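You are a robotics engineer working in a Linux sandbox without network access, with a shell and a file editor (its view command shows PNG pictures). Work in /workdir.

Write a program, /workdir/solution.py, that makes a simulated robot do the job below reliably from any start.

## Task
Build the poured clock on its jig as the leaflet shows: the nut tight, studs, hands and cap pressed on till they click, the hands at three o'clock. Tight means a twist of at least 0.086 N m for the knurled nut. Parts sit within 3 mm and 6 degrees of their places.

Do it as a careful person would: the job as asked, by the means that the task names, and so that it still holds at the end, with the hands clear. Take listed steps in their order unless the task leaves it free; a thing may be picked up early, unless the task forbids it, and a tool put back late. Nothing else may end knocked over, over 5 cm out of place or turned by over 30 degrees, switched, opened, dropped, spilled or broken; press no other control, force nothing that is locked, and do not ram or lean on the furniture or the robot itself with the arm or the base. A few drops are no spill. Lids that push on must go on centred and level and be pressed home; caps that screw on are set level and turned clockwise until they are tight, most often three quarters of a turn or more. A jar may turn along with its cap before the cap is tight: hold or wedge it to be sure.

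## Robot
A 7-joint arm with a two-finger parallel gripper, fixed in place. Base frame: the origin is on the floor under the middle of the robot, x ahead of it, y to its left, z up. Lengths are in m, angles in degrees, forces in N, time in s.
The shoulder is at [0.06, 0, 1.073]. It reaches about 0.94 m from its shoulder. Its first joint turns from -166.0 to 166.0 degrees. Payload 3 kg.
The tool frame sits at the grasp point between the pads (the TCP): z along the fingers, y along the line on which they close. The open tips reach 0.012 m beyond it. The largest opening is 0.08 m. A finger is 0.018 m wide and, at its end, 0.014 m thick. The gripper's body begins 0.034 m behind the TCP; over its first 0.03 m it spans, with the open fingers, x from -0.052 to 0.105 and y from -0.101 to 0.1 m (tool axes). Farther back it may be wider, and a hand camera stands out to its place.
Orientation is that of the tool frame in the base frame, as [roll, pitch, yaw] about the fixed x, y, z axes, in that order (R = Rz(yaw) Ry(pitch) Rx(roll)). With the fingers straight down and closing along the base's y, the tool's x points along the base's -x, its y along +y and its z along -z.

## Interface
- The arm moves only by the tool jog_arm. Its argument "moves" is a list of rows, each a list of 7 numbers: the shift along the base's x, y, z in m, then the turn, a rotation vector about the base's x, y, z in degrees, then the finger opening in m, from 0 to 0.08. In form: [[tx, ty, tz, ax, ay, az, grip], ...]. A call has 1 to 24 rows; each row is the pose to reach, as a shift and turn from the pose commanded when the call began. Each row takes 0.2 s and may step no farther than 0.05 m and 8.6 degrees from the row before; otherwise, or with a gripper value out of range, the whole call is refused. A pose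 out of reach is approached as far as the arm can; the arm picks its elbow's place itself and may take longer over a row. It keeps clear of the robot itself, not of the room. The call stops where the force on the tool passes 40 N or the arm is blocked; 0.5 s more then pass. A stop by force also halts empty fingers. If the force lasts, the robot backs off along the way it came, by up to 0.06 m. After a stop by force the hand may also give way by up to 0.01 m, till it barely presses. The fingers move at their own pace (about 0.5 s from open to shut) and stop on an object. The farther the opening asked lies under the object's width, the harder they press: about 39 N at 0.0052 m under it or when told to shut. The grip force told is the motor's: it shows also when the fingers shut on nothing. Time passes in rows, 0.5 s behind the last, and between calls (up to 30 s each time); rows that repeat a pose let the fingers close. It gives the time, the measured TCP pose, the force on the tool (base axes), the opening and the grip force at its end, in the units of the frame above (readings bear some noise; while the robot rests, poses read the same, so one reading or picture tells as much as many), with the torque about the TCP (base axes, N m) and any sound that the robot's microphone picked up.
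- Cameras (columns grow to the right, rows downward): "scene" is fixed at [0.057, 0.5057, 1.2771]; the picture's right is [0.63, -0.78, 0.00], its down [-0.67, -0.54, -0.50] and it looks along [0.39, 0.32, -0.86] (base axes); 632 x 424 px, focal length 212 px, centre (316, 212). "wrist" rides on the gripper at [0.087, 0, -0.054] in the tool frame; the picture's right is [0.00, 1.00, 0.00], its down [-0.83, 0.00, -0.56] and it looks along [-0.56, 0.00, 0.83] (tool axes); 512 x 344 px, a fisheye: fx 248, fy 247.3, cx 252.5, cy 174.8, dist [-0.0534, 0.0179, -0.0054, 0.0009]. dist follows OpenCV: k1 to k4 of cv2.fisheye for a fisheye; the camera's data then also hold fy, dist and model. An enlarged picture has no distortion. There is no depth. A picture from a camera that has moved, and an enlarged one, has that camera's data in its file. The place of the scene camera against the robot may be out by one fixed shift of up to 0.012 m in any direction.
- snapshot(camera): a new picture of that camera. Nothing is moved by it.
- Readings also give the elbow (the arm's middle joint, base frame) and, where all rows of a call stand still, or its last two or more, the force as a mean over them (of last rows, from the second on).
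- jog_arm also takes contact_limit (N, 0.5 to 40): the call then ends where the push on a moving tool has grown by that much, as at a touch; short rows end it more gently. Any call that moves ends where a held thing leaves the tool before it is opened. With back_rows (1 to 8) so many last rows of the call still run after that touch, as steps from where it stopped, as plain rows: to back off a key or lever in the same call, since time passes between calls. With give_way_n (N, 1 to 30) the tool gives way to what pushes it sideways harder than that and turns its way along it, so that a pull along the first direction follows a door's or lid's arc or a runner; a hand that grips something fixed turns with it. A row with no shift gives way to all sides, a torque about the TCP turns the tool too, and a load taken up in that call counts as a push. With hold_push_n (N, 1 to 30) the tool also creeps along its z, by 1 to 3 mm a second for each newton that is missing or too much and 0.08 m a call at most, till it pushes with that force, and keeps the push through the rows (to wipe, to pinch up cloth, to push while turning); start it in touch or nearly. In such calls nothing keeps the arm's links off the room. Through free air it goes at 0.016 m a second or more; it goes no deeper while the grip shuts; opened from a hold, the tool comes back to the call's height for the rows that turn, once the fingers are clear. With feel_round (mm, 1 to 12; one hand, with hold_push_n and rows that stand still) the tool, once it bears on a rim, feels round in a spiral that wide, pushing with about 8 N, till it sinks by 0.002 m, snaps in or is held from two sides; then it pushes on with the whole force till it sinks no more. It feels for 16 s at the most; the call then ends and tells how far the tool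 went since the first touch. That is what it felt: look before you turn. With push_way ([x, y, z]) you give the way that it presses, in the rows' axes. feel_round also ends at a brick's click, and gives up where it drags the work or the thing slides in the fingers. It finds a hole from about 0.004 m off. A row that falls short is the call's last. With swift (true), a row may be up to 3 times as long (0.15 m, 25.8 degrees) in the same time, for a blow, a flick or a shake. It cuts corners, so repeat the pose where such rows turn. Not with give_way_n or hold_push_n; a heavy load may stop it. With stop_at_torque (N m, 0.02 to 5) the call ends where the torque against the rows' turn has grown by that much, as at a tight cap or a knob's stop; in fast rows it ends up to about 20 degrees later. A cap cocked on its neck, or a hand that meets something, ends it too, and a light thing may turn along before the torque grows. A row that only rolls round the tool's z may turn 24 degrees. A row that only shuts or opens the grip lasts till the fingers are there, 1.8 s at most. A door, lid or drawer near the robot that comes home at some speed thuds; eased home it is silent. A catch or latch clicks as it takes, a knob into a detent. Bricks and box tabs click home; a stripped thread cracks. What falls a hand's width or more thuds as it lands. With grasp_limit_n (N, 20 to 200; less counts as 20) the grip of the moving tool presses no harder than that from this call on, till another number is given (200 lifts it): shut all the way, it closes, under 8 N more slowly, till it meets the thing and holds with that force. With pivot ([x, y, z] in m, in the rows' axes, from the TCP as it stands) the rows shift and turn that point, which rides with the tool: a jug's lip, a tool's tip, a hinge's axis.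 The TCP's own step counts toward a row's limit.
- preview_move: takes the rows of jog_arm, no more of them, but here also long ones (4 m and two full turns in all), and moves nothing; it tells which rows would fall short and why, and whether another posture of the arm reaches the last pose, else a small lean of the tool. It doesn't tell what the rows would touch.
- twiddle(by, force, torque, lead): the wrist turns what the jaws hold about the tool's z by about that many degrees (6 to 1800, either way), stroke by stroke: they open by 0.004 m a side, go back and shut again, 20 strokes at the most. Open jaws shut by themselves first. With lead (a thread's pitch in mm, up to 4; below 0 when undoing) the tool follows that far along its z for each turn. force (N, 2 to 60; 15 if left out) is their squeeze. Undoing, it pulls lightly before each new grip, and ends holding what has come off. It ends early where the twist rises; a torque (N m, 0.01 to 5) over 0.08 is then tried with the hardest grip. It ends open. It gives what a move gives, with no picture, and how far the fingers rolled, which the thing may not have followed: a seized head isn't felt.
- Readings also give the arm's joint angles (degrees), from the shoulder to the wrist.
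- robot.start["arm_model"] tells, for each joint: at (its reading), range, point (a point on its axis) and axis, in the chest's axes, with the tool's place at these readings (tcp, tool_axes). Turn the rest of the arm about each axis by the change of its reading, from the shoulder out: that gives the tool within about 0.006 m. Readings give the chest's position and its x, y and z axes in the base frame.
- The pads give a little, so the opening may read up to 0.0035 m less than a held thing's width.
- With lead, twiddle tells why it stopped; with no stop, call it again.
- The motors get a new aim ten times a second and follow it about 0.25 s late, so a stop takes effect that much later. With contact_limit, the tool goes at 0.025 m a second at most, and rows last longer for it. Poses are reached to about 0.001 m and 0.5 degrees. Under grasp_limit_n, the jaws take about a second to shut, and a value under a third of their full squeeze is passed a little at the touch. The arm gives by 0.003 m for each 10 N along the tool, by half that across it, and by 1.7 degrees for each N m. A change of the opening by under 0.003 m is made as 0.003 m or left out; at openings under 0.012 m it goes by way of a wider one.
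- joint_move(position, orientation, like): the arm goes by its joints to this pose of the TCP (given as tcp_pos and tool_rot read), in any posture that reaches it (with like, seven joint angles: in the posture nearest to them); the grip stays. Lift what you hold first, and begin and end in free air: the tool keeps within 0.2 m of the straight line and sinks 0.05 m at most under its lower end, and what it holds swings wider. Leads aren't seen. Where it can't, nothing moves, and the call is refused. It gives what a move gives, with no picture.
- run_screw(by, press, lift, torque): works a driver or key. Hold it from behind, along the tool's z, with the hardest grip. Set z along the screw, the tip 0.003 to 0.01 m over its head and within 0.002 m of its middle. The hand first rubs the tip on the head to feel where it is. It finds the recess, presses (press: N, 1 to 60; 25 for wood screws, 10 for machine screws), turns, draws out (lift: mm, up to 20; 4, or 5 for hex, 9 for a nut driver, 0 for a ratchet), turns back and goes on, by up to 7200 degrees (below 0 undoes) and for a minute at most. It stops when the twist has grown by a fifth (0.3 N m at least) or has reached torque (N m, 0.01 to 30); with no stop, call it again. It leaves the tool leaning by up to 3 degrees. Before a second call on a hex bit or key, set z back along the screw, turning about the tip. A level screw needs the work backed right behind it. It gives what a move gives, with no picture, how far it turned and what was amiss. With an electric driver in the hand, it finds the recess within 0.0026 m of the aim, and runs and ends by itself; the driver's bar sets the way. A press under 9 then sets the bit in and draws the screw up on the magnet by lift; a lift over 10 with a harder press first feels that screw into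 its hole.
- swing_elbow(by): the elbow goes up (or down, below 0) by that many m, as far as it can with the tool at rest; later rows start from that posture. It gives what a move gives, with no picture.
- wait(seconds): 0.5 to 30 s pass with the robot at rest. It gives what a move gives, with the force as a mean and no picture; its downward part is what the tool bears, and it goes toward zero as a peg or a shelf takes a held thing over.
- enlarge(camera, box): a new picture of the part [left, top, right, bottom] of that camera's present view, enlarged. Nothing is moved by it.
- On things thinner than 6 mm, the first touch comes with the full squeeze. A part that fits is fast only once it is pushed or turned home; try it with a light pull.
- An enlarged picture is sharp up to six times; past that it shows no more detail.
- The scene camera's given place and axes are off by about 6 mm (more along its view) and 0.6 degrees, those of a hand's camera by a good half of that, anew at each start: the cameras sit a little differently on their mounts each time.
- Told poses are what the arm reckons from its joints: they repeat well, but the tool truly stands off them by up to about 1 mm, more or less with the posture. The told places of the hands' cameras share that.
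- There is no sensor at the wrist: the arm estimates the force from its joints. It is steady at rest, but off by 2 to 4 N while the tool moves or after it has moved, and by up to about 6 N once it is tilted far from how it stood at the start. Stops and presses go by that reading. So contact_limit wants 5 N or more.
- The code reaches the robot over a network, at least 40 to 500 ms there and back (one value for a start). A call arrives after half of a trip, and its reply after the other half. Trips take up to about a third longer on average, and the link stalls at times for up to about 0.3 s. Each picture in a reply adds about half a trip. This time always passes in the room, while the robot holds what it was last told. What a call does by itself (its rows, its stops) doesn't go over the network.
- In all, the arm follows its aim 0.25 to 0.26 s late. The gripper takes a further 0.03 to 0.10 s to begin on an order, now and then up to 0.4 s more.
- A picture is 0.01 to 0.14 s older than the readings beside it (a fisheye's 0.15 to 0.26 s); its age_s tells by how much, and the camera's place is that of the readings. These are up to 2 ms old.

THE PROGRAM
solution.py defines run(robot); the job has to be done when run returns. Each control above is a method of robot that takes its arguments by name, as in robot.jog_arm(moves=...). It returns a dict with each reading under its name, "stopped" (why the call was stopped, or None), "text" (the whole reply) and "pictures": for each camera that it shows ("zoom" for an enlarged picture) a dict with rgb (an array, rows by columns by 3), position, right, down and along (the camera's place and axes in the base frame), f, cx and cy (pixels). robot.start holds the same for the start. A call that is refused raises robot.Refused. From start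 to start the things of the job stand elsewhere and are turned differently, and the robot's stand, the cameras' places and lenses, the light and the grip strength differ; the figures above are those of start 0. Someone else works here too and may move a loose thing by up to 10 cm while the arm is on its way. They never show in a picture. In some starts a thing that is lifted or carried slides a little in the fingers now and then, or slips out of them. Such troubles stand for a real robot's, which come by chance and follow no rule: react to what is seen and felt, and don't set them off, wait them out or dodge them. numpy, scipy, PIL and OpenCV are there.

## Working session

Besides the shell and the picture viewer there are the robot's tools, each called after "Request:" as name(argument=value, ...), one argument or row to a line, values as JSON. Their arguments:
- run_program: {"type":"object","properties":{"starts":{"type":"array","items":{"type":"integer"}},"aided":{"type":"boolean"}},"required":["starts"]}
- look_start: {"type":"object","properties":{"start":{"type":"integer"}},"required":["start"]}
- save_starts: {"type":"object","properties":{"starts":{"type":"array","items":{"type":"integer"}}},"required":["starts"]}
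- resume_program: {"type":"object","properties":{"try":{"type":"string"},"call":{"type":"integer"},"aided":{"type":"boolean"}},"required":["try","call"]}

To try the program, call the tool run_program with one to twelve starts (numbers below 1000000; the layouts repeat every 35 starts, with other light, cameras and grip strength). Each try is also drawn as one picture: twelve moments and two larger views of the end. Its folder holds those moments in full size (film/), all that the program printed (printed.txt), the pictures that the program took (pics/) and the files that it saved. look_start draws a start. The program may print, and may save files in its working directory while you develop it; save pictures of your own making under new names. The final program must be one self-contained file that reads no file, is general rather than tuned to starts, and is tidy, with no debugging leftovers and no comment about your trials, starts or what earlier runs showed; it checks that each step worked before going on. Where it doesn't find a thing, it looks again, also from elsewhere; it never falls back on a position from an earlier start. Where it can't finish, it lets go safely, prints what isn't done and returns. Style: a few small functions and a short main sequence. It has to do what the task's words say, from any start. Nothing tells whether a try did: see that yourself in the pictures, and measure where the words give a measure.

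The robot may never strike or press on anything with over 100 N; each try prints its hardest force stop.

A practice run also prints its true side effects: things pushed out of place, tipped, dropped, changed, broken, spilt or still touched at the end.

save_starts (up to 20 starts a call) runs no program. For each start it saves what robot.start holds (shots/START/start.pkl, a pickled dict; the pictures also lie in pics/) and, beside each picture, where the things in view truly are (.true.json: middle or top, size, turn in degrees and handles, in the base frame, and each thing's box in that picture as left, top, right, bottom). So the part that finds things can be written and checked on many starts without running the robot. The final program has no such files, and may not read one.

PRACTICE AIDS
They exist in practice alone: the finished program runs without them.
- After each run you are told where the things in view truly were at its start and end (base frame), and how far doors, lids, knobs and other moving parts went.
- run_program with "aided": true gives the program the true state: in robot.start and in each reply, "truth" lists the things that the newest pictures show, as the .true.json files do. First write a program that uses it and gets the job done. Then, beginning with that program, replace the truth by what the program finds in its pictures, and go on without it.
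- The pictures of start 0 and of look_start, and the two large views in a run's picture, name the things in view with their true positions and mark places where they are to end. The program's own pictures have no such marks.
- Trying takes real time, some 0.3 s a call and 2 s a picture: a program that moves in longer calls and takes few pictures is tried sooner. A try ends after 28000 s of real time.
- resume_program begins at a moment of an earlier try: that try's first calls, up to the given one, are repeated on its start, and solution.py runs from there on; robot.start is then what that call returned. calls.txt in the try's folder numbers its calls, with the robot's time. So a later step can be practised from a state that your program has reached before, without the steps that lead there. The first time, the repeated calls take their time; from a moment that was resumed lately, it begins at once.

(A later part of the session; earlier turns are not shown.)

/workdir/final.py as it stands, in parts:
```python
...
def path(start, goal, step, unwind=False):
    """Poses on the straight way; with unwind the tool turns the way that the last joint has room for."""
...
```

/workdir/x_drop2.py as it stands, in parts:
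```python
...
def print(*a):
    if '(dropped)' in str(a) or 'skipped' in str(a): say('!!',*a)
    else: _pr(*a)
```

View /workdir/pics/ends052.png

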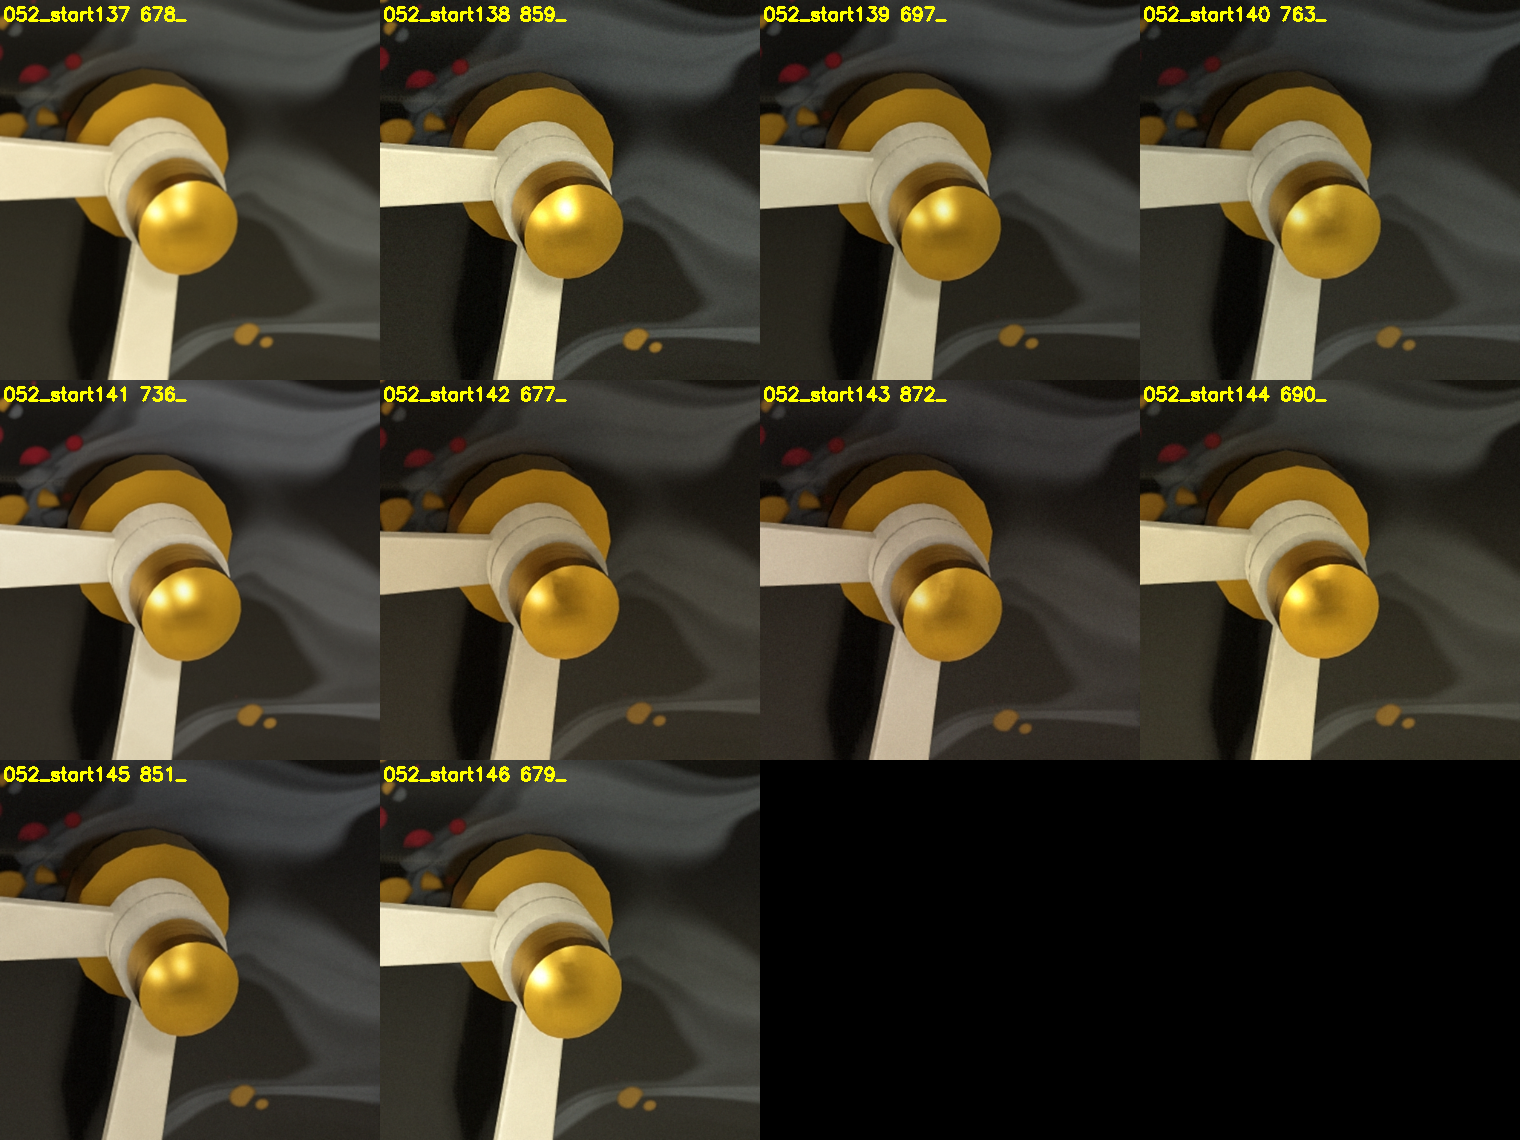

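```bash
cd /workdir; python3 - <<'EOF'
import glob, os, cv2, numpy as np, json
for d in sorted(glob.glob('runs/052_*')):
    p = sorted(glob.glob(d+'/pics/*.png') or glob.glob(d+'/pics/*.jpg'), key=lambda p:int(os.path.basename(p).split('_')[0]))[-1]
    im = cv2.resize(cv2.imread(p), (760, 760)).astype(float)
    b = im[..., 0]
    ys, xs = [], []
    for y in range(600, 756, 4):
        row = b[y, 150:420]; m = row > 0.6 * row.max()
        ys.append(y); xs.append(150 + np.nonzero(m)[0].mean())
    print(d[-3:], 'minute hand slant in picture %.1f' % np.degrees(np.arctan(np.polyfit(ys, xs, 1)[0])))
EOF
sed -n '/^def twiddle/,/^def press_home/p' src/f_steps.py
for d in runs/052_*; do echo "== $d"; grep -i twiddle $d/calls.txt | tail -2 | cut -c1-220; done
grep -inE "stop|force" runs/052_start140/calls.txt | grep -viE "contact_limit|twiddle" | head; sed -n 100,103p runs/052_start140/calls.txt | cut -c1-250
```

```text
137 minute hand slant in picture -7.7
138 minute hand slant in picture -7.9
139 minute hand slant in picture -7.5
140 minute hand slant in picture -7.7
141 minute hand slant in picture -7.9
142 minute hand slant in picture -8.0
143 minute hand slant in picture -9.0
144 minute hand slant in picture -7.3
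145 minute hand slant in picture -9.9
146 minute hand slant in picture -7.9
def twiddle(bench, by, torque):
    """Turns the nut from a centred grip; tells whether it met this twist."""
    arm = bench.arm
    arm.move(Pose(at_height(bench.spindle, 0.8015), tool_axes(attitude(arm.aim)[2])), step=0.003, rest=1)
    reply = arm.robot.twiddle(by=by, force=15, lead=1.25, torque=torque)
    arm.read(reply)
    arm.aim, arm.grip, arm.rests = arm.pose, NUT.width + 0.012, 0
    arm.set_grip(arm.grip)
    arm.unwind()
    return 'twist' in str(reply['stopped'])


def start_nut(bench):
    seat = at_height(bench.spindle, NUT.seat)
    put_in(bench, NUT, destination(any_turn(seat + 0.0075 * UP), SPINDLE_TOP, NUT.snug))
    release(bench)


def find_nut(bench):
    """The nut's middle, once it is down on the washer."""
    seat = Pose(at_height(bench.spindle, NUT.seat))
    nut, quality = fit(bench.stereo(seat.pos, 0.025), NUT, seat, SPREAD)
    if quality < 0.4 or nut.pos[2] > NUT.seat + 0.002:
        raise Trouble('the nut is not down')
    return nut.pos


def tighten_nut(bench):
    """Runs the nut down, then tries it twice more, as hard as the pads bear without slipping."""
    bench.arm.travel(Pose(at_height(bench.spindle, 0.83), tool_axes(bearing(bench.spindle - SHOULDER) + 45)), 0.032)
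    bench.arm.unwind()
    for by, torques in (720, [0.12] * 5), *[(90, [0.2, 0.2, 0.16, 0.14, 0.12])] * 2:
        if not any(twiddle(bench, by, torque) for torque in torques):
            raise Trouble('it does not get tight')
    find_nut(bench)


def press_home(bench, tool):
== runs/052_start137
232 607.0 s twiddle
236 626.6 s twiddle
== runs/052_start138
225 527.3 s twiddle
229 545.0 s twiddle
== runs/052_start139
248 571.1 s twiddle
252 586.7 s twiddle
== runs/052_start140
249 594.1 s twiddle
253 613.5 s twiddle
== runs/052_start141
259 605.8 s twiddle
263 624.4 s twiddle
== runs/052_start142
221 516.3 s twiddle
225 531.6 s twiddle
== runs/052_start143
286 689.3 s twiddle
290 705.5 s twiddle
== runs/052_start144
248 557.2 s twiddle
252 575.8 s twiddle
== runs/052_start145
234 619.3 s twiddle
238 639.8 s twiddle
== runs/052_start146
244 595.5 s twiddle
248 613.4 s twiddle
100 166.7 s enlarge
101 170.3 s jog_arm
102 172.0 s jog_arm
103 173.2 s jog_arm
```

View /workdir/runs/052_start145/film.png

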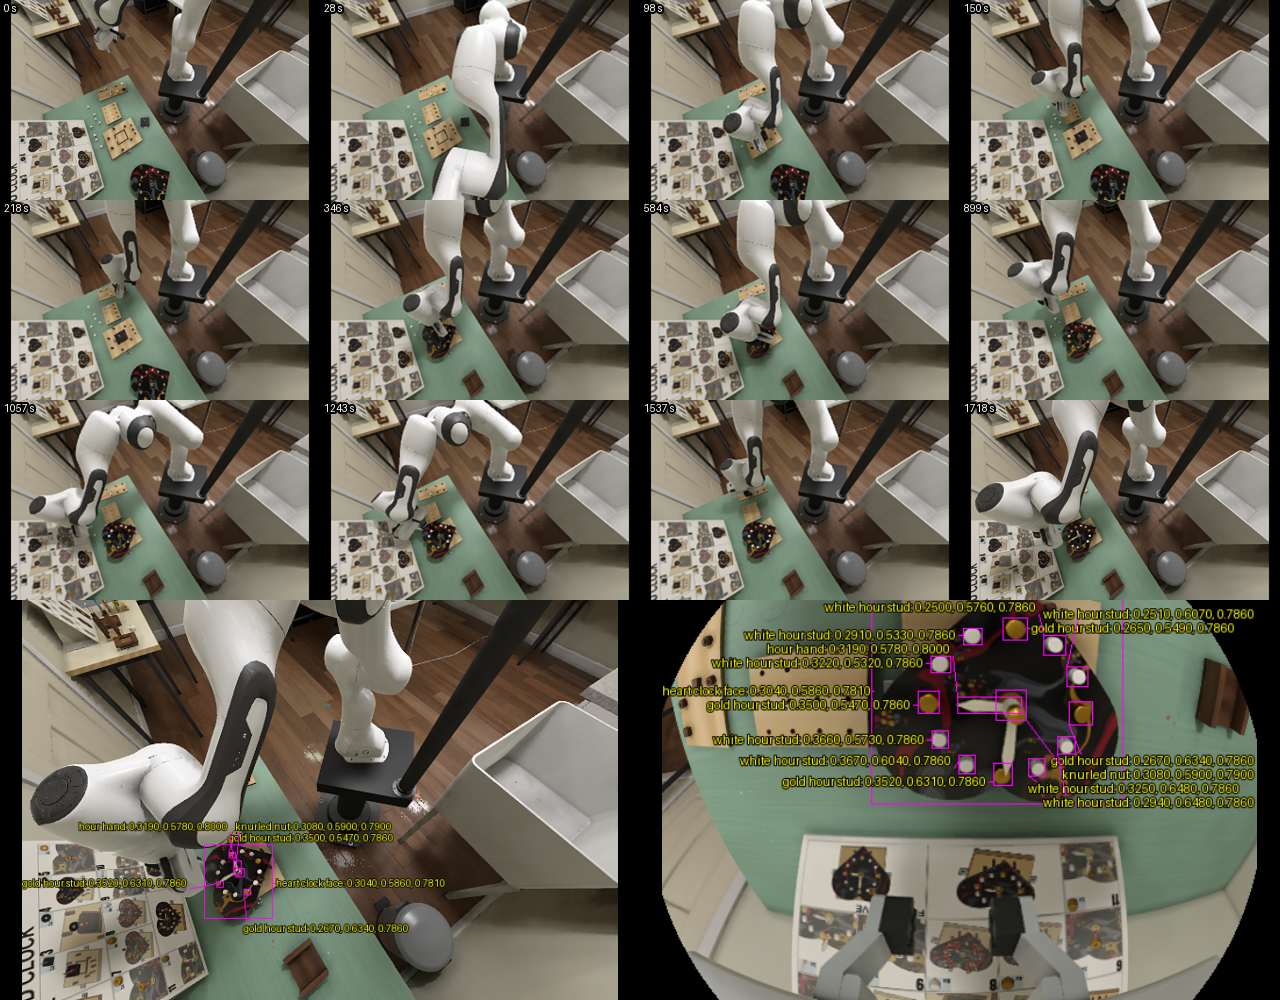

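View /workdir/pics/ends051.png

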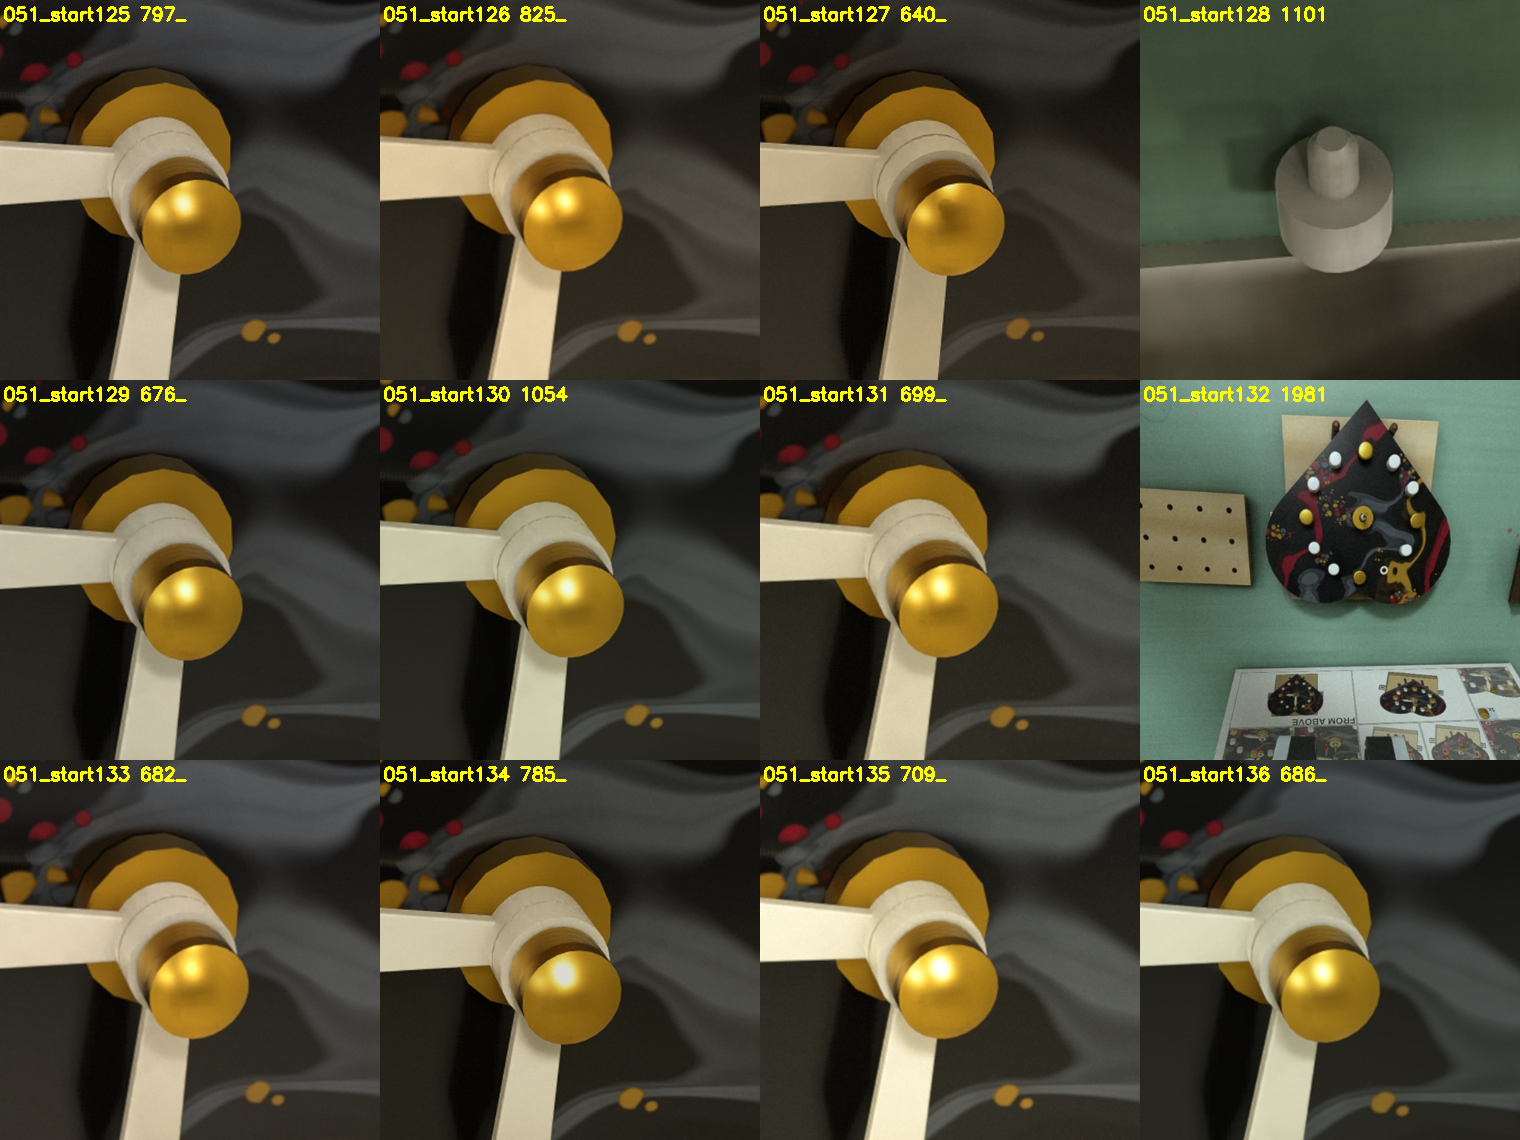

